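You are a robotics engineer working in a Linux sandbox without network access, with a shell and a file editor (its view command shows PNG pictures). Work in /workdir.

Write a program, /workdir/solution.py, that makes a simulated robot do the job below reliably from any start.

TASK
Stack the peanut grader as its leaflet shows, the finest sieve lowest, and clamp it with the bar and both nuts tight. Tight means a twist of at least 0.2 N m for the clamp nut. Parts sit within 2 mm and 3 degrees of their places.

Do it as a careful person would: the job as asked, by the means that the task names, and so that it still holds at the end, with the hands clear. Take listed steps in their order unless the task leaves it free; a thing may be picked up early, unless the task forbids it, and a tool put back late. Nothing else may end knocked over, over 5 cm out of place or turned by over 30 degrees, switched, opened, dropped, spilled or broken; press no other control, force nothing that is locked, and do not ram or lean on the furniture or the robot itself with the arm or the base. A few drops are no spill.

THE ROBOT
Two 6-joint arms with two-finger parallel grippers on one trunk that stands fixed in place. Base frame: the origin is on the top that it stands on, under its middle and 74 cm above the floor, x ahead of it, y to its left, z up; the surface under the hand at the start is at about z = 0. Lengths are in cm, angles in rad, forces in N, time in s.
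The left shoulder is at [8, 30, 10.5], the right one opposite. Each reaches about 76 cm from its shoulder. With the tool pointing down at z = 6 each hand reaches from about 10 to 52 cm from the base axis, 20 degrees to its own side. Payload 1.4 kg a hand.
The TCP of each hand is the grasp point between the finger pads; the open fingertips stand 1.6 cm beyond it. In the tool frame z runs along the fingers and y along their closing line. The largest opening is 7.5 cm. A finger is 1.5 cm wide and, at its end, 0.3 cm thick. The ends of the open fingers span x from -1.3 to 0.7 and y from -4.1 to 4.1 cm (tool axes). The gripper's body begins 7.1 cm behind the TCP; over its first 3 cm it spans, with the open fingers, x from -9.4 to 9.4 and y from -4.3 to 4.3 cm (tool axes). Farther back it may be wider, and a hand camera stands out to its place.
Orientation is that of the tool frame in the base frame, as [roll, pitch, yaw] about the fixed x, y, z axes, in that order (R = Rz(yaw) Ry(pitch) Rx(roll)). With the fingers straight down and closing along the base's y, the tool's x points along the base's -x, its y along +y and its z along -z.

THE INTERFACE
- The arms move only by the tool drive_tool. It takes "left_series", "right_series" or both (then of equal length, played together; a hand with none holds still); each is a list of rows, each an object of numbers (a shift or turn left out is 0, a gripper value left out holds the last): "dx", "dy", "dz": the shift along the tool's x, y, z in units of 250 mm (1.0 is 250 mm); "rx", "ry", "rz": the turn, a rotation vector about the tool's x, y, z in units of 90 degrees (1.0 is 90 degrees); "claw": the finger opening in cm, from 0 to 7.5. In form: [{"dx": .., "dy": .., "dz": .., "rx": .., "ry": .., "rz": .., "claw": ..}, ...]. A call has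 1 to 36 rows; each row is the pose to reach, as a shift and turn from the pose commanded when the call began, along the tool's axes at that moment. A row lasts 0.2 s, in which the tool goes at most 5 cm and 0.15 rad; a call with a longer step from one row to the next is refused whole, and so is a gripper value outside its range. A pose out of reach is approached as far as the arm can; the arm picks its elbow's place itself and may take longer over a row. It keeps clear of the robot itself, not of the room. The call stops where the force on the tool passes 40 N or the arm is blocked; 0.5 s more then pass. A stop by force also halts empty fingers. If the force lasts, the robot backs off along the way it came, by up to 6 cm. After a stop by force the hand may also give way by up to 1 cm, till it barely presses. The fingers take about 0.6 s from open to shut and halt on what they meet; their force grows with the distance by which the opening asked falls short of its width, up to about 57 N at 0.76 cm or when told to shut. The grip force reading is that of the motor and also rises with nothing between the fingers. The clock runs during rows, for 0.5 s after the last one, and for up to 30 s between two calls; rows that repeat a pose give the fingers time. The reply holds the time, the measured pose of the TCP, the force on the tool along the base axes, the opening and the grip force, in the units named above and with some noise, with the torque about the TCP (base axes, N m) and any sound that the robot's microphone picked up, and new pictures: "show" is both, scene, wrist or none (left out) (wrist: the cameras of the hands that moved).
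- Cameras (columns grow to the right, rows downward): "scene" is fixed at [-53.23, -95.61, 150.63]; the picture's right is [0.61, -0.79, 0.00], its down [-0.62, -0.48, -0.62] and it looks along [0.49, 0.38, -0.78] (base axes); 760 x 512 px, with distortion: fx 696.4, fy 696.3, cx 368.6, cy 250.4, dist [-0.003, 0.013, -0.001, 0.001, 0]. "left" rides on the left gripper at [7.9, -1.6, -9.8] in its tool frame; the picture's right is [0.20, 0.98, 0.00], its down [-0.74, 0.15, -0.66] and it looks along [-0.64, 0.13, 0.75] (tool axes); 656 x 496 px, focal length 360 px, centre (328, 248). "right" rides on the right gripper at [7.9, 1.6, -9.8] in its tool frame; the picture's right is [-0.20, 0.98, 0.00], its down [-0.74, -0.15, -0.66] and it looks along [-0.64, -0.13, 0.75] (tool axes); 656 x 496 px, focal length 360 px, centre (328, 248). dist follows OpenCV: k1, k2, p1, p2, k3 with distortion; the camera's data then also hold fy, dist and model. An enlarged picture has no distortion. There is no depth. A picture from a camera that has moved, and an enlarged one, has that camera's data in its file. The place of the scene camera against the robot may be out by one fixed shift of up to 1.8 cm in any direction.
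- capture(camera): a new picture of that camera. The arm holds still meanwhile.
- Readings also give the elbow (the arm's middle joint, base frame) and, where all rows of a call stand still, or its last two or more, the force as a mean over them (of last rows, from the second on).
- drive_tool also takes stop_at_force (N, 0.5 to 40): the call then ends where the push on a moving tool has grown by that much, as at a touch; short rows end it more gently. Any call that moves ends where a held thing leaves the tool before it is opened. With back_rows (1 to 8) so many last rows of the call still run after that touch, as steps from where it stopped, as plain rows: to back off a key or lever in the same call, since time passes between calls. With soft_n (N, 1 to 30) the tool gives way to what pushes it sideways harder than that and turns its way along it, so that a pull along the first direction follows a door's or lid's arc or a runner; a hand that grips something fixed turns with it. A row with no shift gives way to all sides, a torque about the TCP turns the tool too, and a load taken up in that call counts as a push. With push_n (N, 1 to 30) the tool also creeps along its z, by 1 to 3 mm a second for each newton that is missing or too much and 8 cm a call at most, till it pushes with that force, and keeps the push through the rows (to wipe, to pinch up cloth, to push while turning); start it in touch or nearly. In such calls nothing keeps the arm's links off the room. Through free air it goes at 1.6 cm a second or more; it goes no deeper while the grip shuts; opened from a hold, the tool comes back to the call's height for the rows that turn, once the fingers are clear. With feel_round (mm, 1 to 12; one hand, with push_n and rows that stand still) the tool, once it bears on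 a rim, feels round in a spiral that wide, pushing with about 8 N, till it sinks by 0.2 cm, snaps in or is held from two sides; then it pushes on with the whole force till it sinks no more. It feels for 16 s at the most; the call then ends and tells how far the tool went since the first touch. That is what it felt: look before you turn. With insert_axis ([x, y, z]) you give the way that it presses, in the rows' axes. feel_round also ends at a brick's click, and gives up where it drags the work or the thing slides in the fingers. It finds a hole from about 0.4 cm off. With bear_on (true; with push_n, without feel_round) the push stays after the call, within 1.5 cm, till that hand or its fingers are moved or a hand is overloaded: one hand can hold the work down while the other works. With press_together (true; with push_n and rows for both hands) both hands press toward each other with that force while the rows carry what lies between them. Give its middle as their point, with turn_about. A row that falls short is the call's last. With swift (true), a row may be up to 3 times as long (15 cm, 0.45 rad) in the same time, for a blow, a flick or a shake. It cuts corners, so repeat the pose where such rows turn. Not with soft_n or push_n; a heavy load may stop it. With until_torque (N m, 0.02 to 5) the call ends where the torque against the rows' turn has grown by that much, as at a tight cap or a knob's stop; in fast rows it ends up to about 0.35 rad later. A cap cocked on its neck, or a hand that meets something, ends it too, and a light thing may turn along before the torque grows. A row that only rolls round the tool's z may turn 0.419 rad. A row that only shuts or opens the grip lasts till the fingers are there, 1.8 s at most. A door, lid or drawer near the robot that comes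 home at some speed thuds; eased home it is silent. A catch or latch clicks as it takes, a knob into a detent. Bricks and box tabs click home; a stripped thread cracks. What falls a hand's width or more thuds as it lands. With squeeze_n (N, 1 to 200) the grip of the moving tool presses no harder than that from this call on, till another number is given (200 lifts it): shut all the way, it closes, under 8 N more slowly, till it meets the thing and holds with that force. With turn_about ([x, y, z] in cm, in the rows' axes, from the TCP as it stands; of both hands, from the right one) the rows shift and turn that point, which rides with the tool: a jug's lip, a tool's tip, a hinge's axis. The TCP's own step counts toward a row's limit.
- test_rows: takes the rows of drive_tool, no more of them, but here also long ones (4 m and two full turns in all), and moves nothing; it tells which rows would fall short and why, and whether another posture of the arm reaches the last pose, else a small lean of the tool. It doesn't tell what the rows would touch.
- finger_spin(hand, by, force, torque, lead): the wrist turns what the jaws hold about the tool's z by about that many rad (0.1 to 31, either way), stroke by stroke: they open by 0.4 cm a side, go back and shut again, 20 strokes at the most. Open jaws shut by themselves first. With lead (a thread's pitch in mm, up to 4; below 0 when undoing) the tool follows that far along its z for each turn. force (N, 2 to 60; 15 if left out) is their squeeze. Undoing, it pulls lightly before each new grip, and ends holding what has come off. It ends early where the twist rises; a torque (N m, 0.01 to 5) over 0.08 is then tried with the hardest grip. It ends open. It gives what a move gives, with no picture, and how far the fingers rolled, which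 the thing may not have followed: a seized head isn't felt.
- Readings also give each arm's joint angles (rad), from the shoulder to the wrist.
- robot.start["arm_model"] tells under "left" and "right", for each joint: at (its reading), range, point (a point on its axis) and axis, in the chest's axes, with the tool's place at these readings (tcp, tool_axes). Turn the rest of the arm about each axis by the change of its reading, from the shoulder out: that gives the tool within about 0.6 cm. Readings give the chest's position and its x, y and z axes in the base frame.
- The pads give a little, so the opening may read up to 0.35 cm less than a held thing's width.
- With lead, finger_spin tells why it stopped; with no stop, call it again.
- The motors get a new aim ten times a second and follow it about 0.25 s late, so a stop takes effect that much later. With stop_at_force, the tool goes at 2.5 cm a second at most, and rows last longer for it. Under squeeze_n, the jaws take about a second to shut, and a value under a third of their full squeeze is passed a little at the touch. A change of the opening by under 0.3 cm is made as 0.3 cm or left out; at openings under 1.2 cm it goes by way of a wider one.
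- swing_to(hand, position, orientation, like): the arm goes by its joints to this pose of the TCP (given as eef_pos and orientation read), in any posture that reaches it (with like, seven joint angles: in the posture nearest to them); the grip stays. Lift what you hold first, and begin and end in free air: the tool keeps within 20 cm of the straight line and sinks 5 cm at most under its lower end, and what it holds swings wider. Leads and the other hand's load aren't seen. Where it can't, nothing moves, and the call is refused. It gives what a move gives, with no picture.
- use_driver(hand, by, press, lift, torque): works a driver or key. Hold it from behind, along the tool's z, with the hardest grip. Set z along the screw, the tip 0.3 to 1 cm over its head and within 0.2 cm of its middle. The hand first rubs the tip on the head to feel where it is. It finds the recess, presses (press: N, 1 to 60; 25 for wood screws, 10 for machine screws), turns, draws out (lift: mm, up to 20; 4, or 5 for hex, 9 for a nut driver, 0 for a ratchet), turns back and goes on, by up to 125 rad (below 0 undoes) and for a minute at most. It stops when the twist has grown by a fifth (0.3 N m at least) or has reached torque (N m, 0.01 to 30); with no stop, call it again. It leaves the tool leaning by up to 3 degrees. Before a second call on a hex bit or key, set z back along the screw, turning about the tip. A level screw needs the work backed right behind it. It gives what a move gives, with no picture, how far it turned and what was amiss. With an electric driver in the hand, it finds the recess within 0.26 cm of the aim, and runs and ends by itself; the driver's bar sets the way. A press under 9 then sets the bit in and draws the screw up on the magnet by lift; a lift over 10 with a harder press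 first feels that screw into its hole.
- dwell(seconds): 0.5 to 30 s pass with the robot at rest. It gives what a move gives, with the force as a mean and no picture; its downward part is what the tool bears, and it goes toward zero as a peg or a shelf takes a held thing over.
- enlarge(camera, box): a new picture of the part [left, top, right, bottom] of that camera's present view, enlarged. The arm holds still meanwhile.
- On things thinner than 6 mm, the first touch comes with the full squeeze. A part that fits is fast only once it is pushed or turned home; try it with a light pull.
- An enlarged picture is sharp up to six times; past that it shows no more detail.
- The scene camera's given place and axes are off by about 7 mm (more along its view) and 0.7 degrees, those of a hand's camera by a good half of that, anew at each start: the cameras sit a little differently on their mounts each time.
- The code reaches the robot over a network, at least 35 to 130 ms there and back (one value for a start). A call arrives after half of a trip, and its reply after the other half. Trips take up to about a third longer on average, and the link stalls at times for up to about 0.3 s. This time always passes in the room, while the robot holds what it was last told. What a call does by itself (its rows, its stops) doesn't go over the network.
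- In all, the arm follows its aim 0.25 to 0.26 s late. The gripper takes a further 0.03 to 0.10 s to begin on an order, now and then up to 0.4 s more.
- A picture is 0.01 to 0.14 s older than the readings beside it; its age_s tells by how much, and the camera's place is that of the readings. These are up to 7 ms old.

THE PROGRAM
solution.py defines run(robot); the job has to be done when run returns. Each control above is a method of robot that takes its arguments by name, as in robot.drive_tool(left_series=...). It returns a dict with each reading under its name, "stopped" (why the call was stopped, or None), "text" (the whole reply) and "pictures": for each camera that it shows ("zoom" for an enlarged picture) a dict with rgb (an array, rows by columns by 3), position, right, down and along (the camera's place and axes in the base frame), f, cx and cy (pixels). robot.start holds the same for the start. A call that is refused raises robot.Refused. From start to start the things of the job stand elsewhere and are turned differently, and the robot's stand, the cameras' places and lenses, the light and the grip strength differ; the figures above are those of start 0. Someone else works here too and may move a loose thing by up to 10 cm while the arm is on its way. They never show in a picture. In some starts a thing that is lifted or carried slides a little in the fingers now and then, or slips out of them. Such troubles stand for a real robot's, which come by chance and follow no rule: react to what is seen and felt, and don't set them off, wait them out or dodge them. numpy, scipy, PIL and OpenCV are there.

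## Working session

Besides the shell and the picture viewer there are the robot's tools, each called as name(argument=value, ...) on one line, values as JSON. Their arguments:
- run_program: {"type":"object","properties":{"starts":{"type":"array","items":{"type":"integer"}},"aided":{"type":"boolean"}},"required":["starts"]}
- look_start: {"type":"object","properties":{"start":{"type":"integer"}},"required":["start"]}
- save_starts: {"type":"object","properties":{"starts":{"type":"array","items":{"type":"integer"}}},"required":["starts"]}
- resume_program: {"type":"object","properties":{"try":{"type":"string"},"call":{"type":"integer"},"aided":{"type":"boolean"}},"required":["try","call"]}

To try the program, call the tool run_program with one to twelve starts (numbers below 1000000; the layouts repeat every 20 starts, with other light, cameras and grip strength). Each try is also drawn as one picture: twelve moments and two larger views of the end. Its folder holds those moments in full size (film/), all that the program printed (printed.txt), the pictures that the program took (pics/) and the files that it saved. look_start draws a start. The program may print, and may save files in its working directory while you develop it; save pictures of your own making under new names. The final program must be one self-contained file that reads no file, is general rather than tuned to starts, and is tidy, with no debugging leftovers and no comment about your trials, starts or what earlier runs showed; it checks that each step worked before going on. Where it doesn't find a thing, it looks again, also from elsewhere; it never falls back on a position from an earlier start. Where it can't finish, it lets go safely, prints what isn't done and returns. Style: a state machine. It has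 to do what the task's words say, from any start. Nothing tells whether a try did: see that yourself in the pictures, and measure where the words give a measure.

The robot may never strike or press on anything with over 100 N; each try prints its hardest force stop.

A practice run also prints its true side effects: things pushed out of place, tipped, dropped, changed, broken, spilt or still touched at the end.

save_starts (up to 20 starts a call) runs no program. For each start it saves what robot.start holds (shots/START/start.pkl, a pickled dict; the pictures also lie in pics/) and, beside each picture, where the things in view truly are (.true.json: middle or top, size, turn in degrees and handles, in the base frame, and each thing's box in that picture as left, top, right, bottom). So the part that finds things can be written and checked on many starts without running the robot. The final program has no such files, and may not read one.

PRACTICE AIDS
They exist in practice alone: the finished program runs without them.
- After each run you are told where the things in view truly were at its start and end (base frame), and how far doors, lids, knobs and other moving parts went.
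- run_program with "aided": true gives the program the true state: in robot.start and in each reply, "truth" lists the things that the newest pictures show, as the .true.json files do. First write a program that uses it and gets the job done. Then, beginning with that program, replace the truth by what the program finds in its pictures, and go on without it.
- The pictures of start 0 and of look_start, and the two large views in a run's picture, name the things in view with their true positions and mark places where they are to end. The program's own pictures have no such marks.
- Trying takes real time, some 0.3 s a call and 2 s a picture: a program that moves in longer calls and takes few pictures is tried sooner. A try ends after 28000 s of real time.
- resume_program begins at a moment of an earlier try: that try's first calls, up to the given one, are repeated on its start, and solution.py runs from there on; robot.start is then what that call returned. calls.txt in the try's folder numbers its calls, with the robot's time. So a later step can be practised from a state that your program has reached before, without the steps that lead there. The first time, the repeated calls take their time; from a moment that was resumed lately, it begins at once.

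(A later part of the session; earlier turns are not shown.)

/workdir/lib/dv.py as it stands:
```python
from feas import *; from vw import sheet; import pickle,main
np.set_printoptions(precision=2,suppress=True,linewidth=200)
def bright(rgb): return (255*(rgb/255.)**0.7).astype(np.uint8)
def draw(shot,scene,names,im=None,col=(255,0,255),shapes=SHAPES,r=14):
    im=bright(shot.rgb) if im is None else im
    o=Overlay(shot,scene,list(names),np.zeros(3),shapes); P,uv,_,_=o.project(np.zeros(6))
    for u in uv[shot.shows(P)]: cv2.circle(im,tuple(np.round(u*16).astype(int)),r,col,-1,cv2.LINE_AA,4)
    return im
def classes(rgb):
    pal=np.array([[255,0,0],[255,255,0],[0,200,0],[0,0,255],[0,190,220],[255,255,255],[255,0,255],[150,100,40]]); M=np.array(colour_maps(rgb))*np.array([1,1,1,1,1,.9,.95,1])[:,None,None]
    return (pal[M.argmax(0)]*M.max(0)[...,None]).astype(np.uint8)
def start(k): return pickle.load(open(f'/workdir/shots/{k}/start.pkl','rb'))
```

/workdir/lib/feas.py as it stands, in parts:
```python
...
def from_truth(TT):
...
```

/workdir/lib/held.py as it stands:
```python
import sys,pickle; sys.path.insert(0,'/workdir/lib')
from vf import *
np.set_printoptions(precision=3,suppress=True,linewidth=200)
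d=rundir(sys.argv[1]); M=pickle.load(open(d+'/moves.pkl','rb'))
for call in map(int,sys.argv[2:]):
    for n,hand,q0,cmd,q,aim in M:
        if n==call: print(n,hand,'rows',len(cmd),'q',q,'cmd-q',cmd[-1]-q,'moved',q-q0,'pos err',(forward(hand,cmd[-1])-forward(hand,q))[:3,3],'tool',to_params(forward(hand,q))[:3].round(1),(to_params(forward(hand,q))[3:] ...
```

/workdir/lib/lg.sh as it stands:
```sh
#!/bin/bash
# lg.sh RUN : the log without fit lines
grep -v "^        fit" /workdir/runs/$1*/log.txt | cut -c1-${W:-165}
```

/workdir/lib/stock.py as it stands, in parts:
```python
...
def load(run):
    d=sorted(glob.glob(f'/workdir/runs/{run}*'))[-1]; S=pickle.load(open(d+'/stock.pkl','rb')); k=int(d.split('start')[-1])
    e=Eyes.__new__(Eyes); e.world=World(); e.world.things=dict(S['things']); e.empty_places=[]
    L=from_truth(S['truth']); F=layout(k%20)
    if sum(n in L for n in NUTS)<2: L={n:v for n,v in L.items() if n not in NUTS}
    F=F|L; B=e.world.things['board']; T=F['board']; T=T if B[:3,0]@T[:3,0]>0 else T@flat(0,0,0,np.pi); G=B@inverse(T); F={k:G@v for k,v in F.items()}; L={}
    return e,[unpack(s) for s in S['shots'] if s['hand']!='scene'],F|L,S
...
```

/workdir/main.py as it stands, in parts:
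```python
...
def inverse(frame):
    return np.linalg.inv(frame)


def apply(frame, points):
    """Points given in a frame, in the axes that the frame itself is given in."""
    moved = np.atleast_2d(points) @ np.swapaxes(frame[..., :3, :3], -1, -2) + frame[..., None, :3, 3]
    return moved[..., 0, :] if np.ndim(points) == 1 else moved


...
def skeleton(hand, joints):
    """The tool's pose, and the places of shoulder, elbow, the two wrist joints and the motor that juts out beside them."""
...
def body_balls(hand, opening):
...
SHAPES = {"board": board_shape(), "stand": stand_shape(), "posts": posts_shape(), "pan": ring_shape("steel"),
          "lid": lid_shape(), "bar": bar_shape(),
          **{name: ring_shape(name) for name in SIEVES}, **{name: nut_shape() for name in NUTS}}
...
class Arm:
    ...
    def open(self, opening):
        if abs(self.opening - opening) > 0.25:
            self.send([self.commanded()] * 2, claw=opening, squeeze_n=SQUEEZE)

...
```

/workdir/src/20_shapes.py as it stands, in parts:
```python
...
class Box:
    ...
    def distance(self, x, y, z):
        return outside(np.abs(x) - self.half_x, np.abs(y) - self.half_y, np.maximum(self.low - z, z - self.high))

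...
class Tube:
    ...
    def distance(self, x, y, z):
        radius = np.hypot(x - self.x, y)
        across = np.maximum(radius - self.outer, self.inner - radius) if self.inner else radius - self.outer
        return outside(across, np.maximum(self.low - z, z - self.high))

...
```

View /workdir/runs/037_start15/film/08_227s.png

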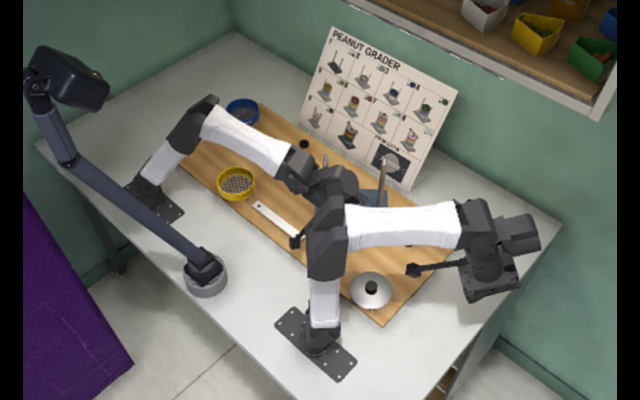

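```bash
cd /workdir; python lib/held.py 037_start15 70 71 72 75 77; python lib/lean.py 037_start15 70 72; sed -n 1,215p src/10_geometry.py | sed -n 85,215p
```

```text
70 left rows 13 q [1.254 0.84  0.933 0.781 2.04  0.512] cmd-q [-0.     0.032 -0.047 -0.012  0.006 -0.002] moved [-0.067  0.428 -0.791  0.473  0.564  0.68 ] pos err [ 0.454 -0.981  0.038] tool [ 28.9 -22.    7.6] [-33.  42.   3.]
71 left rows 1 q [1.254 0.84  0.934 0.779 2.042 0.513] cmd-q [-0.001  0.032 -0.048 -0.01   0.004 -0.003] moved [ 0.    -0.001  0.001 -0.002  0.001  0.001] pos err [ 0.444 -0.961  0.018] tool [ 29.  -22.    7.6] [-33.  42.   3.]
72 left rows 10 q [1.133 0.661 1.253 0.558 1.761 0.425] cmd-q [-0.098 -0.006  0.031 -0.051  0.16  -0.109] moved [-0.121 -0.178  0.319 -0.221 -0.281 -0.088] pos err [7.24  4.338 0.093] tool [ 30.6 -19.3   7.4] [-39.  39.  -7.]
75 left rows 5 q [1.269 0.869 0.904 0.805 2.073 0.522] cmd-q [ 0.002  0.015 -0.022  0.008  0.032  0.006] moved [ 0.142  0.21  -0.202  0.095  0.317  0.099] pos err [ 0.409 -0.029  0.01 ] tool [ 28.6 -22.1   7. ] [-32.  42.   5.]
77 left rows 10 q [1.135 0.672 1.229 0.596 1.767 0.429] cmd-q [-0.097 -0.008  0.037 -0.07   0.162 -0.115] moved [-0.135 -0.199  0.329 -0.213 -0.309 -0.095] pos err [7.348 4.083 0.223] tool [ 30.4 -19.1   7.3] [-39.  38.  -6.]
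call 70 left shot 32 tool [ 27.8 -23.9   8.2] [-31.2  44.2  -2.2] q [1.25, 0.84, 0.93, 0.78, 2.04, 0.51]
 places [[6.6, 28.1, 10.5], [12.3, 9.3, 28.2], [19.6, -14.8, 29.1], [20.9, -19.0, 23.2], [22.6, -24.6, 27.5]]
  [(np.float64(4.0), 'mast', 6), (np.float64(10.2), 'board', 0), (np.float64(11.9), 'yellow', 0), (np.float64(13.3), 'stand', 9)]
call 72 left shot 33 tool [ 29.6 -21.2   8.1] [-37.7  41.3 -11.6] q [1.13, 0.66, 1.25, 0.56, 1.76, 0.43]
 places [[6.8, 28.2, 10.5], [13.3, 13.4, 31.4], [23.5, -9.6, 28.7], [25.4, -14.0, 23.2], [27.6, -19.0, 28.0]]
  [(np.float64(7.2), 'mast', 6), (np.float64(8.0), 'stand', 11), (np.float64(10.0), 'board', 0), (np.float64(11.7), 'yellow', 0)]

def slant(frame):
    """The angle between a frame's z axis and the vertical."""
    return np.arccos(np.clip(frame[..., 2, 2], -1, 1))


def upright(axis):
    """The least rotation that takes the vertical onto the axis."""
    about = np.cross(UP, axis) + [1e-9, 0, 0]
    angle = np.arctan2(norm(about), axis[..., 2])
    return Rotation.from_rotvec(about * (angle / norm(about))[..., None]).as_matrix()


def leaning(heading, lean, roll=0.0):
    """The tool's orientation with the fingers leaning from straight down toward a heading."""
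    return turn(2, heading) @ turn(0, roll) @ turn(1, -np.asarray(lean)) @ DOWN


def from_params(params):
    """The tool pose for x, y, z, heading, lean and roll."""
    return pose(leaning(params[..., 3], params[..., 4], params[..., 5]), params[..., :3])


def to_params(tool):
    heading, roll, pitch = Rotation.from_matrix(tool[:3, :3] @ DOWN).as_euler("ZXY")
    return np.r_[tool[:3, 3], heading, -pitch, roll]


def grid(*axes):
    """Every combination of the axes' values, as one flat array for each axis."""
    return [values.ravel() for values in np.meshgrid(*axes, indexing="ij")]


# ---------------------------------------------------------------------------------------------------
# The arm and its gripper

SIDE = {"left": 1.0, "right": -1.0}
UPPER_ARM, FOREARM, FOREARM_BEND, WRIST, HAND, HAND_OFFSET = 26.4, 25.224, 0.2402, 7.4, 16.62, 4.41
JOINT_LOW = np.array([-2.583, -1.536, 0.45, -1.536, 0.035, -2.059])
JOINT_HIGH = np.array([3.019, 2.059, 3.054, 1.536, 3.107, 2.059])
FULL_OPENING = 7.5


def arm_base(hand):
    return np.array([6.0, 30 * SIDE[hand], 10.5])


def skeleton(hand, joints):
    """The tool's pose, and the places of shoulder, elbow, the two wrist joints and the motor that juts out beside them."""
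    q1, q2, q3, q4, q5, q6 = np.moveaxis(joints, -1, 0)
    side = SIDE[hand]
    swing = turn(2, -side * q1)
    shoulder = arm_base(hand) + 2 * swing[..., 0]
    elbow = shoulder + UPPER_ARM * (swing @ turn(1, q2))[..., 2]
    pitch = elbow + FOREARM * (swing @ turn(1, q2 + q3 - FOREARM_BEND))[..., 2]
    rot = swing @ turn(1, q2 + q3 + q4 - np.pi)
    wrist = pitch - WRIST * rot[..., 2]
    motor = wrist + 7.3 * rot[..., 0]
    rot = rot @ turn(0, side * (q5 - np.pi / 2)) @ turn(2, side * q6) @ DOWN
    tool = pose(rot, wrist + HAND * rot[..., 2] + HAND_OFFSET * rot[..., 0])
    return tool, np.stack([shoulder, elbow, pitch, wrist, motor], -2)


def forward(hand, joints):
    return skeleton(hand, joints)[0]


def joints_for(hand, tool):
    """The joint angles for a tool pose; beyond reach, the elbow's angle lies outside its range."""
    rot, side = tool[..., :3, :3], SIDE[hand]
    wrist = tool[..., :3, 3] - HAND * rot[..., 2] - HAND_OFFSET * rot[..., 0] - arm_base(hand)
    swing = bearing(wrist)
    rest = turn(2, -swing) @ rot @ DOWN
    yaw = np.arcsin(np.clip(-rest[..., 1, 2], -1, 1))
    pitch = np.arctan2(rest[..., 0, 2], rest[..., 2, 2])
    roll = np.arctan2(rest[..., 1, 0], rest[..., 1, 1])
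    out, up = norm(wrist[..., :2]) - 2 + WRIST * np.sin(pitch), wrist[..., 2] + WRIST * np.cos(pitch)
    cosine = (out ** 2 + up ** 2 - UPPER_ARM ** 2 - FOREARM ** 2) / (2 * UPPER_ARM * FOREARM)
    bend = np.arccos(np.clip(cosine, -1, 1))
    q2 = np.arctan2(out, up) - np.arctan2(FOREARM * np.sin(bend), UPPER_ARM + FOREARM * np.cos(bend))
    q3 = bend + FOREARM_BEND - np.maximum(cosine - 1, 0)
    return vector(-side * swing, q2, q3, pitch + np.pi - q2 - q3, np.pi / 2 + side * yaw, side * roll)


def joint_margin(joints):
    return np.minimum(joints - JOINT_LOW, JOINT_HIGH - joints).min(-1)


def joint_room(joints):
    """About how many cm the tool can go before a joint meets its limit or the arm is stretched out."""
    def span(elbow):
        return np.sqrt(UPPER_ARM ** 2 + FOREARM ** 2 + 2 * UPPER_ARM * FOREARM * np.cos(elbow - FOREARM_BEND))

    return np.minimum(40 * (joint_margin(joints) - 0.05), span(JOINT_LOW[2]) - span(joints[..., 2]) - 0.5)


def chain(start, end, count, radius):
    """Balls (x, y, z, radius) along a line."""
    return np.column_stack([np.linspace(start, end, count), np.full(count, radius)])


def finger_balls(opening):
    levels = ((1.45, -0.3, 0.15, 2), (0.75, -1.0, 0.27, 3), (0.0, -1.7, 0.38, 3), (-1.0, -2.6, 0.56, 4),
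              (-2.0, -3.5, 0.75, 4), (-3.5, -5.2, 1.3, 4))
    return np.vstack([chain([0.6 - r, side * (opening / 2 + r), z], [far, side * (opening / 2 + r), z], count, r)
                      for side in (1, -1) for z, far, r, count in levels])


def body_balls(hand, opening):
    half = max(4.3, opening / 2 + 2.7) - 0.7
    balls = [chain([-0.1, y, z], [-8.7, y, z], 7, 0.8) for y in (half, -half) for z in (-5.2, -6.9)]
    balls += [chain([x, -half / 2, -5.5], [x, half / 2, -5.5], 3, 1.1) for x in (-0.4, -3.1, -5.8, -8.4)]
    camera = [9.2, -1.6 * SIDE[hand], -10.8]
    return np.vstack(balls + [chain([-4.4, 0, -9], [-4.4, 0, -15], 4, 3.1), chain([-4.4, 0, -17], [-4.4, 0, -20], 2, 3.8),
                              chain([-1.5, 0, -11.3], camera, 9, 0.9), chain(camera, camera, 1, 1.8)])


def link_balls(places):
    """Balls round the arm's links, for places as skeleton gives them."""
    spans = ((0, 1, (6, 4.5, 4.2, 4.2, 5)), (1, 2, (6, 6.5, 6.5, 6, 5.5)), (2, 3, (5, 4.5)), (4, 2, (4.2, 3.4, 3.5)))
    shares = np.vstack([np.linspace(np.eye(5)[first], np.eye(5)[last], len(sizes), endpoint=False) for first, last, sizes in spans])
    return shares @ places, np.concatenate([sizes for _, _, sizes in spans])


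def arm_balls(hand, joints, opening):
    """Balls that cover an arm and balls that cover its gripper, in the base frame."""
    tool, places = skeleton(hand, joints)
    links, sizes = link_balls(places)
    gripper = np.vstack([finger_balls(opening), body_balls(hand, opening)])
    return (np.vstack([np.column_stack([links, 0.8 * sizes]), chain(arm_base(hand) * [1, 1, 0.3], arm_base(hand), 3, 4.5)]),
            np.column_stack([apply(tool, gripper[:, :3]), gripper[:, 3] + 0.8]))
```

```bash
cd /workdir; cat lib/vf.py | head -50; grep -n "fit .* s3[23] " runs/037_start15/log.txt | cut -c1-150; python - <<'E'
import sys,pickle; sys.path.insert(0,'/workdir/lib')
from feas import *
np.set_printoptions(precision=1,suppress=True)
for s in (32,33):
    m=pickle.load(open(f'runs/037_start15/s{s}.pkl','rb')); L=from_truth(m['truth'])
    print(m['call'],{k:v[:3,3] for k,v in L.items()})
import json,glob
S=pickle.load(open('runs/037_start15/snap58.pkl','rb')); print({k:v[:3,3] for k,v in S['things'].items()})
E
cat runs/037_start15/printed.txt | head -30
```

```text
"""usage: vf.py RUN [-c] fit ids | sID ...   (-c: crop round the fit)"""
import sys,glob; sys.path.insert(0,'/workdir/lib')
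from dv import *
def rundir(r):
    g=sorted(glob.glob(f'/workdir/runs/{r}*')); return g[-1]
def fits(d):
    out=[]; f=open(d+'/fits.pkl','rb')
    while True:
        try: out.append(pickle.load(f))
        except EOFError: return out
def load_shot(d,sid,cam):
    s=pickle.load(open(f'{d}/s{sid}.pkl','rb')); rgb=cv2.imdecode(s['jpg'],1)
    sh=Shot(dict(rgb=rgb,f=s['f'],cx=s['c'][0],cy=s['c'][1]),cam,s['gains']); sh.free=np.unpackbits(s['free'])[:rgb.shape[0]*rgb.shape[1]].reshape(rgb.shape[:2]); sh.meta=s; return sh
def picture(d,F,i,crop=False,raw=False):
    sid,cam,scene,names,cov,frame,shapes,fit=F[i]; shapes=shapes or SHAPES; sh=load_shot(d,sid,cam)
    fr=scene[names[0]] if frame is None else frame; mv=nudged(fr,fit.step)@inverse(fr)
    after=scene|{n:mv@scene[n] for n in names}
    im=bright(sh.rgb); im=(im*(0.75+0.25*sh.free[...,None])).astype(np.uint8)
    if not raw:
        im=draw(sh,scene,names,im,(0,255,255),shapes,8); im=draw(sh,after,names,im,(255,0,255),shapes,12)
    if crop:
        uv=Overlay(sh,{n:after[n] for n in names},names,np.zeros(3),shapes).project(np.zeros(6))[1]
        uv=np.clip(uv,0,im.shape[1::-1]); c=(uv.min(0)+uv.max(0))/2; h=max(np.ptp(uv,axis=0).max()*0.7,40)
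        k=250/h; im=cv2.warpAffine(im,np.array([[k,0,250-k*c[0]],[0,k,250-k*c[1]]]),(500,500),flags=cv2.INTER_CUBIC)
    return im,f'{i} s{sid} {names[0]} ev{fit.evidence:.2f} m{fit.matched:.2f} s{fit.seen:.2f}'
if __name__=='__main__':
    d=rundir(sys.argv[1]); F=fits(d); a=[x for x in sys.argv[2:] if not x.startswith('-')]; ims=[]; L=[]
    for x in a:
        if x[0]=='s': im,l=bright(load_shot(d,int(x[1:]),np.eye(4)).rgb),x
        else: im,l=picture(d,F,int(x),'-c' in sys.argv,'-r' in sys.argv)
        ims.append(im); L.append(l)
    cols=min(len(ims),3 if '-c' in sys.argv or len(ims)>4 else 2); w=max(i.shape[1] for i in ims)*cols
    sheet(ims,'/workdir/view/a.png',cols,min(1,1600/w),L)
382:        fit 369 s32 pan ev 1.10 cl 1.93 m 0.87 seen 0.75 step [-0.07  0.34 -0.27] [-0.34 -1.41  0.79]
384:        fit 370 s33 pan ev 1.17 cl 1.79 m 0.73 seen 0.76 step [-0.02 -0.03 -0.03] [0.48 0.27 0.11]
385:        fit 371 s33 pan ev 1.17 cl 1.88 m 0.80 seen 0.76 step [-0.05 -0.05 -0.08] [1.   0.5  0.15]
386:        fit 372 s33 pan ev 1.18 cl 1.81 m 0.72 seen 0.76 step [-0.01 -0.04 -0.15] [ 1.39 -0.16  0.02]
387:        fit 373 s33 pan ev 1.17 cl 1.90 m 0.81 seen 0.76 step [-0.08 -0.06 -0.09] [1.26 0.37 0.19]
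388:        fit 374 s33 stand ev 0.15 cl 0.22 m 0.86 seen 0.08 step [ 0.43 -0.03  0.42] [-0.37 -0.03  0.21]
69 {'stand': array([ 39.6, -11.8,   1.2]), 'pan': array([ 20.7, -17.7,   2.4]), 'blue': array([44.3, 35.7,  1.2]), 'green': array([ 50.1, -33.9,   1.2]), 'yellow': array([23.8, 15.7,  1.2]), 'red': array([38.2, 12.5,  1.2]), 'lid': array([ 24. , -31.2,   1.2]), 'bar': array([23.2, -0.9,  1.2]), 'first nut': array([48. , 13.5,  1.2]), 'second nut': array([ 41. , -29.4,   1.2]), 'board': array([35.7, -0.8,  0. ])}
71 {'stand': array([ 39.6, -11.8,   1.2]), 'pan': array([ 30.4, -19.2,   4.4]), 'blue': array([44.3, 35.7,  1.2]), 'green': array([ 50.1, -33.9,   1.2]), 'yellow': array([23.8, 15.7,  1.2]), 'red': array([38.2, 12.5,  1.2]), 'lid': array([ 24. , -31.2,   1.2]), 'bar': array([23.2, -0.9,  1.2]), 'first nut': array([48. , 13.5,  1.2]), 'second nut': array([ 41. , -29.4,   1.2]), 'board': array([35.7, -0.8,  0. ])}
{'stand': array([ 39.7, -12.8,   1.2]), 'board': array([35.7, -1.9,  0. ]), 'blue': array([45.6, 34.3,  0.6]), 'green': array([ 49.7, -35.1,   1. ]), 'yellow': array([24.5, 15.4,  1.4]), 'red': array([39.5, 12. ,  1. ]), 'lid': array([ 23.3, -32. ,   1. ]), 'pan': array([ 20.6, -18.7,   1.3]), 'bar': array([23.8, -1.1,  1.2]), 'first nut': array([ 40.2, -30.6,   0.9]), 'second nut': array([49.2, 12.3,  1.2])}
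[72] carry: the left hand is held back
[77] carry: the left hand is held back
[82] carry: the left hand is held back
[109] carry: the left hand is held back
[114] carry: the left hand is held back
[119] carry: the left hand is held back
END pan [-7.28 15.8  -0.  ] blu [-33.96  33.55  -0.  ] gre [23.78 -5.75 -0.  ] yel [-31.31   5.03  -0.  ] red [-20.47  14.13  -0.  ] lid [  5.26 -24.33   0.  ] bar [-18.79  -5.89   0.  ] fir [-14.38  22.45  -0.  ] sec [14.56 -9.99 -0.  ]
built 0 tight 0 setbacks {} calls 126 t 348.7 cpu 55
```

```bash
cd /workdir; python lib/vf.py 037_start15 s33 s34 s35; python lib/lean.py 037_start15 72 77 | head -5;  python - <<'E'
import sys,pickle; sys.path.insert(0,'/workdir/lib')
from feas import *
np.set_printoptions(precision=1,suppress=True,linewidth=200)
M=pickle.load(open('runs/037_start15/moves.pkl','rb'))
m=pickle.load(open(f'runs/037_start15/s33.pkl','rb')); off=m['extra']['offsets']; print(off*100)
S=pickle.load(open('runs/037_start15/snap58.pkl','rb'))['things']
for call in (70,72):
    n,hand,q0,cmd,q,aim=[x for x in M if x[0]==call][0]
    tool,places=skeleton(hand,q+off); B=body_balls(hand,0.35); P=apply(tool,B[:,:3])
    for k,v in S.items():
        g=distance(SHAPES[k].solids,v,P)-B[:,3]; 
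        if g.min()<5: print(call,k,round(g.min(),1),B[g.argmin()],apply(inverse(v),P[g.argmin()]))
    print(apply(inverse(S['stand']),places))
E
```

```text
call 72 left shot 33 tool [ 29.6 -21.2   8.1] [-37.7  41.3 -11.6] q [1.13, 0.66, 1.25, 0.56, 1.76, 0.43]
 places [[6.8, 28.2, 10.5], [13.3, 13.4, 31.4], [23.5, -9.6, 28.7], [25.4, -14.0, 23.2], [27.6, -19.0, 28.0]]
  [(np.float64(7.2), 'mast', 6), (np.float64(8.0), 'stand', 11), (np.float64(10.0), 'board', 0), (np.float64(11.7), 'yellow', 0)]
call 77 left shot 35 tool [ 29.5 -21.    8. ] [-37.2  40.1 -10.9] q [1.13, 0.67, 1.23, 0.6, 1.77, 0.43]
 places [[6.8, 28.2, 10.5], [13.4, 13.2, 31.2], [23.5, -9.8, 28.9], [25.4, -14.2, 23.3], [27.6, -19.3, 28.0]]
[ 2.2 -0.3  0.5 -5.7 -0.8  8. ]
70 pan 3.1 [  9.2  -1.6 -10.8   1.8] [-5.7  0.9  8.3]
[[-52.6  -1.6   9.3]
 [-34.2  -8.4  27. ]
 [-10.6 -17.2  27.9]
 [ -6.4 -18.7  22. ]
 [ -0.9 -20.8  26.3]]
72 pan 4.0 [  9.2  -1.6 -10.8   1.8] [-2.9  5.3  9.1]
[[-52.6  -1.4   9.3]
 [-36.8  -5.2  30.2]
 [-12.4 -11.   27.5]
 [ -7.7 -12.1  22. ]
 [ -2.3 -13.4  26.8]]
```

View /workdir/view/a.png

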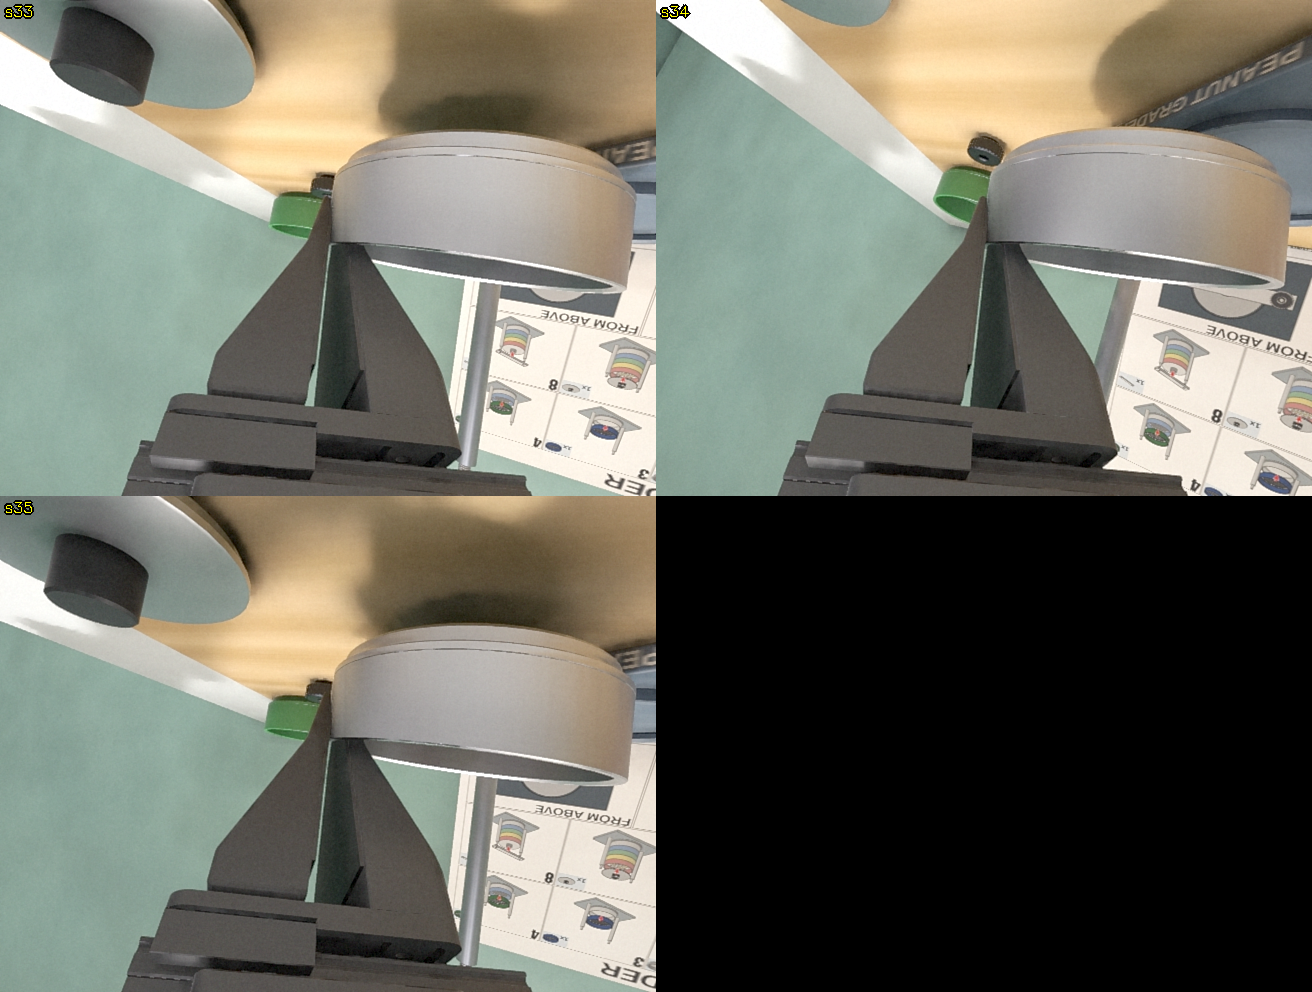

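```bash
cd /workdir; cat > lib/fric.py <<'E'
import sys,pickle,glob; sys.path.insert(0,'/workdir/lib')
from vf import *
np.set_printoptions(precision=0,suppress=True,linewidth=220)
for d in sorted(sum((glob.glob(f'/workdir/runs/{a}*') for a in sys.argv[1:]),[])):
    try: M=pickle.load(open(d+'/moves.pkl','rb'))
    except Exception: continue
    for hand in SIDE:
        out=[]
        for j in range(6):
            row=[]
            for sign in (-1,1):
                v=[]
                for n,h,q0,cmd,q,aim in M:
                    if h!=hand or aim is not None or len(cmd)<8: continue
                    last=cmd[-3,j]-cmd[-6,j]
                    if sign*last>0.01 and sign*(q[j]-q0[j])>0.04: v.append((cmd[-1,j]-q[j])*1000)
                row.append('   -    ' if len(v)<4 else '%3.0f/%-3.0f '%(np.median(v),np.subtract(*np.percentile(v,[90,10]))))
            out.append(''.join(row))
        print(d[-11:].ljust(11),hand[0],'|'.join(out))
E
python lib/fric.py 033 036 037
```

```text
/033_start0 l  -4/16    5/7   |-18/5    23/24  |-26/8    18/17  |-23/10   20/4   |-18/5    19/6   |-12/11   16/23  
/033_start0 r  -8/8     4/11  |-14/6    15/11  |-24/11   16/8   |-20/13   19/12  |-19/8    19/6   |-16/7    13/9   
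/033_start1 l  -4/9     6/10  |-18/12   16/12  |-23/15   17/8   |-24/9    24/9   |-19/8    18/7   |-14/9    19/11  
/033_start1 r  -8/6     7/10  |-16/15   15/12  |-22/12   16/11  |-25/11   20/11  |-16/6    16/7   |-16/11   16/13  
/033_start2 l  -5/7     6/6   |-16/5    16/27  |-22/63   21/67  |-33/27   24/56  |-17/10   14/11  |-16/15   12/11  
/033_start2 r  -8/7     6/9   |-13/13   14/11  |-24/17   17/10  |-23/10   14/22  |-17/5    17/9   |-18/17   17/11  
/033_start3 l  -4/7     6/7   |-21/22   21/19  |-20/22   17/11  |-27/44   22/9   |-17/6    13/11  |-13/9    13/9   
/033_start3 r  -6/8     8/13  |-17/20   14/18  |-16/33   19/14  |-24/21    8/38  |-19/13   17/11  |-15/24   16/18  
/033_start5 l  -6/9     6/11  |-21/16   17/14  |-24/20   15/20  |-18/17   11/22  |-17/18   16/14  |-14/11   14/14  
/033_start5 r  -8/9     7/12  |-15/14   21/8   |-33/26   13/15  |-19/11   24/13  |-20/10   17/9   |-17/12   14/21  
/033_start7 l  -4/4     7/6   |-19/13   19/10  |-24/25   16/8   |-20/9    18/13  |-18/9    17/16  |-11/9    13/12  
/033_start7 r  -6/7     9/10  |-17/14   16/10  |-23/19   17/12  |-24/11   17/12  |-14/19   16/11  |-11/20   15/9   
/036_start5 l  -7/5     7/6   |   -       -    |-20/15   13/11  |-18/12   19/14  |-12/7    17/6   |-18/16   13/15  
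/036_start5 r  -9/10    8/6   |   -     21/19  |-37/23   17/16  |-17/9    33/15  |-19/4    14/10  |-14/14   19/21  
/037_start0 l  -7/12    7/5   |-19/8    20/13  |-24/26   15/14  |-24/12   15/20  |-16/11   18/17  |-14/17   14/8   
/037_start0 r  -4/12    9/12  |-13/17   14/11  |-23/12   16/12  |-24/11   17/19  |-18/8    20/7   |-12/12   18/9   
037_start10 l  -7/16    5/63  |-23/7    20/25  |-17/51   20/25  |-30/53   18/34  |-21/9    24/28  |-12/23   13/33  
037_start10 r  -7/10    7/11  |-15/18   19/10  |-20/26   19/12  |-19/17   17/16  |-19/7    22/11  |-14/9    16/19  
037_start11 l  -5/11    5/6   |-19/13   17/13  |-24/21   13/9   |-29/11   26/11  |-14/9    17/9   |-17/7    18/3   
037_start11 r  -7/6     8/8   |-10/9    15/8   |-25/18   18/5   |-24/15     -    |-16/14   20/6   |-17/7    18/13  
037_start14 l  -7/5     6/6   |-20/9    20/13  |-22/21   10/17  |-17/12   13/23  |-15/9    17/7   |-25/17   18/9   
037_start14 r  -6/8     4/7   |-21/17   18/11  |-23/24   16/20  |-21/17   17/21  |-16/6     7/15  |-16/10   23/18  
037_start15 l  -7/96    6/4   | -9/11   19/15  |-23/20   24/17  |-34/32   20/16  | 82/190  17/10  |-15/103  13/9   
037_start15 r  -9/11    8/15  | -9/11   15/6   |-20/6    17/6   |-26/7      -    |   -     23/7   |-19/4    15/21  
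037_start16 l  -3/7     6/7   |-16/8    17/10  |-23/18    9/16  |-26/10   24/11  |-30/18   20/6   |-23/20   16/7   
037_start16 r  -4/6     4/7   |-16/17   18/11  |-26/20   19/9   |-19/17   21/14  |-19/6    21/12  |-14/11   28/18  
/037_start2 l  -8/9     7/6   |-16/10   22/11  |-26/18   15/10  |-26/3    22/13  |-15/10   15/10  |-16/9    13/6   
/037_start2 r  -5/15    2/19  | -9/21   16/14  |-21/29   15/14  |-25/18   11/20  |-15/10   19/9   |-17/18   17/18  
/037_start8 l  -7/7     7/7   |-19/9    17/13  |-28/17   16/10  |-23/10   19/34  |-19/8    19/6   |-18/10   16/16  
/037_start8 r  -5/7     5/8   |-17/20   15/11  |-23/28   13/7   |-23/27   13/32  |-22/10   22/10  |-13/9    14/9   
```

```bash
cd /workdir; W=140 lib/lg.sh 037_start11 | sed -n 7,50p; sed -n 85,130p src/70_eyes.py
```

```text
choose None [60] t=162 cpu=44 real=229
reach pan [61] t=162 cpu=45 real=241
    plan pan right lean 40 side 1.0 pick 50 place [70. 40.] final True goal [34.29 -1.11  2.6 ] slant 0
grasp pan [64] t=196 cpu=46 real=251
        settle 0 calls [0.01 0.01 0.12] -> [0.01 0.01 0.12] [-0.   -0.41  0.44]
    shut [68] 0.34
carry pan [70] t=205 cpu=47 real=262
    sight [72] [11.9   0.79 -1.87] [ 0.95 -0.75  1.55] load [ 1.59 -4.84  2.23] F [0.3, -0.9, 1.3] TRUE [  0.49 -11.62   3.25] tilt 0
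align pan [73] t=211 cpu=47 real=270
    sight [74] [-0.14 -0.29 -1.7 ] [-0.71 -0.23  0.12] load [ 1.58 -4.86  2.25] F [-4.9, -3.2, -3.4] TRUE [-0.2   0.01  3.15] tilt 0
        settle 5 calls [ 0.21 -0.03 -0.06] -> [0.14 0.01 0.04] [ 0.08 -0.16 -0.14]
    sight [81] [ 0.07  0.14 -0.91] [ 0.41 -0.22 -0.02] load [ 1.62 -4.84  2.25] F [-1.5, -2.2, -2.1] TRUE [ 0.1  -0.1   2.35] tilt 0
        settle 5 calls [0.06 0.12 0.04] -> [0.02 0.06 0.08] [ 0.15 -0.1   0.1 ]
    sight [87] [ 0.04  0.07 -0.86] [ 0.27 -0.1  -0.05] load [ 1.63 -4.83  2.24] F [-0.2, 1.3, 0.3] TRUE [ 0.1  -0.1   2.25] tilt 0
lower pan [87] t=227 cpu=49 real=291
    sight [89] [-0.1  -0.06  0.  ] [-0.73  0.6  -0.45] load [ 1.58 -4.86  2.25] F [-0.4, -0.6, 5.0] TRUE [0.   0.   1.45] tilt 0
    relax [89] twist 0.02 F [-0.4, -0.6, 5.0] grip 51.8
release pan [90] t=232 cpu=49 real=301
inspect pan [92] t=235 cpu=49 real=303
    placed [94] pan [-0.01  0.01  1.4 ] tilt 0.3 TRUE [0.   0.   1.35] tilt 0
choose pan [94] t=238 cpu=50 real=307
reach blue [96] t=246 cpu=51 real=311
    plan blue left lean 40 side -1.0 pick 0 place [-70.  40.] final True goal [34.37 -1.11  5.35] slant 0
grasp blue [99] t=252 cpu=52 real=316
        settle 0 calls [ 0.06 -0.05 -0.06] -> [ 0.06 -0.05 -0.06] [ 0.14  0.35 -0.24]
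    shut [103] 0.29
carry blue [105] t=261 cpu=52 real=326
    sight [107] [11.74 -0.38 -1.98] [-1.16 -1.04  0.63] load [1.78 4.85 2.57] F [0.9, 0.4, 2.5] TRUE [ -0.5  -11.59   5.95] tilt 0
align blue [108] t=270 cpu=53 real=337
  TROUBLE the stand is out of sight
recover blue [109] t=271 cpu=54 real=340
carry blue [111] t=275 cpu=54 real=345
align blue [111] t=275 cpu=54 real=345
  TROUBLE the stand is out of sight
recover blue [112] t=276 cpu=56 real=348
carry blue [114] t=280 cpu=56 real=352
    sight [116] [11.75 -0.3  -2.31] [-0.35 -0.24  0.89] load [1.77 4.85 2.55] F [3.4, -4.0, 1.5] TRUE [ -0.2  -11.4    6.15] tilt 0
align blue [117] t=286 cpu=56 real=358
  TROUBLE the stand is out of sight
recover blue [118] t=287 cpu=57 real=361
    relax [121] twist -0.05 F [0.1, 0.0, 3.2] grip 52.0
find blue [124] t=301 cpu=58 real=376
reach blue [134] t=341 cpu=60 real=400
    plan blue left lean 40 side -1.0 pick -70 place [-65.  40.] final True goal [34.35 -1.32  5.35] slant 0
        names, fits = list(scene), []
        for doubt in (spread(1.5, 1.2, 2.5, 5), spread(0.7, 0.7, 2, 3)):
            fits.append(locate(shot, scene | self.carried(shot.arm), names, doubt))
            scene = {name: fits[-1].frame @ inverse(scene["stand"]) @ scene[name] for name in names}
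        return best_of(fits)

    def see_stand(self, shot, bare):
        """Fit the stand, bare or with what is built on it, where it is expected."""
        scene = self.world.things | self.carried(shot.arm)
        names = [name for name in ["stand"] + self.world.built * (not bare)
                 if name not in NUTS and shot.shows(apply(scene[name], SHAPES[name].edges[0][:, :3])).mean() > 0.2]
        if "stand" not in names:
            scene["posts"], names = scene.pop("stand"), ["posts"] + names
        doubt = 2 * self.calibration.doubt(shot) + spread(0.1, 0.05, 0.2, 0.4)
        fit = locate(shot, scene, names, doubt)
        if fit.matched < 0.7 and fit.seen > 0.2:
            wider = locate(shot, scene, names, 4 * doubt)
            return wider if wider.closeness > fit.closeness + 0.1 else fit
        return fit

    def seek_stand(self, shot, may_have_moved):
        """Look for the stand all round the place where it was thought to be."""
        things, calibration = self.world.things, self.calibration
        stand, fits = things["stand"], []
        for guess in [stand] + scan([shot], "stand", stand[:2, 3], (14, 14), BOARD_TOP):
            guess = flat(*guess[:3, 3], bearing(stand[:3, 0]) + wrap(offset(stand, guess)[5], np.pi))
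            fits.append(self.fit_stand(shot, {name: guess @ inverse(stand) @ things[name] for name in ["stand"] + self.world.built}))
        fit = best_of(fits)
        if not is_sound(fit, 0.55):
            return None
        step = offset(stand, fit.frame)
        if step @ np.linalg.solve(calibration.doubt(shot) + fit.covariance, step) > 30:
            if not may_have_moved:
                return None
            calibration.reset_stand(fit.frame, 3.0, 5 * DEG)
        return fit

    def learn_stand(self, shot, seek=True, may_have_moved=True, bare=False):
        """Take the stand from a hand camera's shot; gives its pose as that shot shows it, or None."""
        fit = self.see_stand(shot, bare)
        if not is_sound(fit, seen=0.1):
            fit = self.seek_stand(shot, may_have_moved) if seek or fit.seen > 0.35 else None
        if fit is None:
            return None
        arm, mount = shot.arm, shot.arm.mount
        self.calibration.observe(shot, self.calibration.stand, fit)
```

```bash
cd /workdir; awk '/^align blue \[108/{f=1} /^recover/{if(f)exit} f' runs/037_start11/log.txt | cut -c1-150; awk '/^carry blue \[105/{f=1} /^align/{if(f)exit} f' runs/037_start11/log.txt | cut -c1-150;  sed -n 130,175p src/70_eyes.py
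```

```text
align blue [108] t=270 cpu=53 real=337
        fit 418 s46 blue ev 1.09 cl 1.83 m 0.78 seen 0.74 step [-0.03 -0.02 -0.03] [ 0.14 -0.95 -0.07]
        fit 419 s46 blue ev 1.10 cl 1.94 m 0.87 seen 0.74 step [-0.05 -0.02 -0.07] [ 0.4  -1.19  0.05]
        fit 420 s46 stand+ ev -0.08 cl 0.72 m 0.85 seen 0.36 step [-0.12 -0.12  0.07] [-0.24  0.26 -0.59]
        fit 421 s46 stand+ ev -0.08 cl 0.72 m 0.86 seen 0.36 step [-0.12 -0.13  0.05] [-0.26  0.37 -0.76]
        fit 422 s46 stand+ ev -0.08 cl 0.72 m 0.85 seen 0.36 step [-0.  0.  0.] [0.01 0.01 0.01]
        fit 423 s46 stand+ ev -0.04 cl 0.10 m 0.24 seen 0.28 step [2.1  1.03 1.14] [-2.76  1.71  5.95]
        fit 424 s46 stand+ ev 0.03 cl 0.43 m 0.37 seen 0.46 step [0.81 0.82 0.19] [ 0.98 -0.08 -2.99]
        fit 425 s46 stand+ ev 0.03 cl 0.12 m 0.23 seen 0.27 step [ 0.09  2.68 -2.73] [ 0.49 -4.27  0.51]
        fit 426 s46 stand+ ev 0.27 cl 0.15 m 0.34 seen 0.11 step [-0.31 -1.3   2.13] [2.2  4.02 1.73]
        fit 427 s46 stand+ ev 0.17 cl 0.13 m 0.27 seen 0.14 step [ 2.53  1.82 -0.49] [-1.72  1.84  7.07]
        fit 428 s46 stand+ ev 0.14 cl 0.11 m 0.31 seen 0.12 step [ 0.18 -0.18 -0.07] [-0.98  0.07  1.34]
        fit 429 s46 stand+ ev 0.07 cl 0.09 m 0.17 seen 0.27 step [1.51 1.68 0.18] [-0.99  0.65  1.28]
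        fit 430 s46 stand+ ev 0.05 cl 0.10 m 0.20 seen 0.26 step [ 0.52 -0.26  0.28] [-0.9   0.29 -1.75]
  TROUBLE the stand is out of sight
carry blue [105] t=261 cpu=52 real=326
        fit 415 s45 blue ev 1.19 cl 2.00 m 0.88 seen 0.75 step [-0.03 -0.01 -0.04] [ 0.29 -0.52  0.05]
        fit 416 s45 blue ev 1.19 cl 1.97 m 0.85 seen 0.75 step [-0.04 -0.01 -0.07] [ 0.52 -0.73  0.05]
        fit 417 s45 stand+ ev 0.09 cl 0.29 m 0.69 seen 0.14 step [-0.11 -0.35  0.11] [-0.39 -0.17  0.4 ]
    sight [107] [11.74 -0.38 -1.98] [-1.16 -1.04  0.63] load [1.78 4.85 2.57] F [0.9, 0.4, 2.5] TRUE [ -0.5  -11.59   5.95] tilt 0
        self.calibration.observe(shot, self.calibration.stand, fit)
        if arm.load is not None:
            arm.load.frame = arm.mount @ inverse(mount) @ arm.load.frame
        old, shot.camera = shot.camera, self.calibration.camera(shot, self.calibration.state)
        return shot.camera @ inverse(old) @ fit.frame

    def find_board(self, shots):
        """Find the board under the stand, and fit it in one shot after another."""
        things = self.world.things
        guesses = scan(self.recall(shots), "board", things["stand"][:2, 3], (14, 21), 0.0, 1)
        if not guesses:
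            raise Trouble("the board is not in sight")
        things["board"], doubt = guesses[0], spread(1.5, 0.01, 0.01, 1.5)
        for shot in shots[::-1]:
            fit = locate(shot, things, ["board"], doubt + spread(0.2, 0.15, 0.15, 0.3))
            if is_sound(fit, 0.4, 0.03):
                things["board"], doubt = flat(*fit.frame[:2, 3], 0, bearing(fit.frame[:3, 0])), fit.covariance

    def align_scene_camera(self, shot):
        """Correct the scene camera's pose by board and stand, which the hands have measured; gives whether that worked."""
        for doubt in (spread(1.5, 1.5, 0.9, 0.9), spread(0.6, 0.6, 0.3, 0.3)):
            fit = locate(shot, self.world.things, ["board", "stand"], doubt, shot.camera)
            if is_sound(fit, 0.3):
                self.scene_camera = shot.camera = shot.camera @ inverse(fit.frame) @ shot.camera
        return is_sound(fit, 0.3)

    @staticmethod
    def carried(arm):
        return {} if arm.load is None else {arm.load.name: arm.tool @ arm.load.frame}

    def resting(self, name, frame, doubt=1.5):
        """The poses in which a thing may lie at about this place: flat, or leaning on the board's edge."""
        shape, board = SHAPES[name], self.world.things["board"]
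        gap = edge_gap(board, frame[:3, 3])
        overlap = (edge_gap(board, apply(frame, shape.balls[:, :3])) + shape.balls[:, 3]).max()
        x, y, yaw = *frame[:2, 3], bearing(frame[:3, 0])
        poses = [flat(x, y, BOARD_TOP if gap > -1 else 0, yaw)]
        if overlap > -0.3 * doubt and gap < doubt and name not in NUTS:
            within = apply(inverse(board), frame[:3, 3])[:2]
            axis = (BOARD_HALF - np.abs(within)).argmin()
            out = board[:3, axis] * np.sign(within[axis])
            out = out if shape.round else frame[:3, 0] * np.sign(out @ frame[:3, 0])
            poses.append(pose(upright(UP + out / shape.radius) @ turn(2, yaw), [x, y, 0.95]))
        return poses

    def verify(self, name, frame, shots, doubt):
```

```bash
cd /workdir; python lib/vf.py 037_start11 420 s46; sed -n 1,345p src/50_vision.py | grep -n "evidence" 
```

```text
162:    def evidence(self, steps, tolerance, colour=1.0):
193:        evidence, sharpness = (self.evidence(step[None], 2 * np.median(noise), colour)[0] for colour in (1.0, 0.25))
194:        return Fit(step, np.linalg.inv(information), evidence, sharpness, matched.mean(), len(matched) / self.edge_count)
205:                scores = self.evidence(steps, tolerance, colour) - unlikeliness(steps, prior)
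217:        for other in steps[np.argsort(unlikeliness(steps, prior) - self.evidence(steps, 2, 0.0))[:300]]:
230:    """A step of a shape, its covariance, the evidence for it, and the shares of edges matched and in view.
236:    evidence: float = -1.0
244:        return self.evidence + 1.5 * self.matched * self.seen
319:                scores += weights * Overlay(shot, {name: frame}, [name], place).evidence(steps, tolerance)
```

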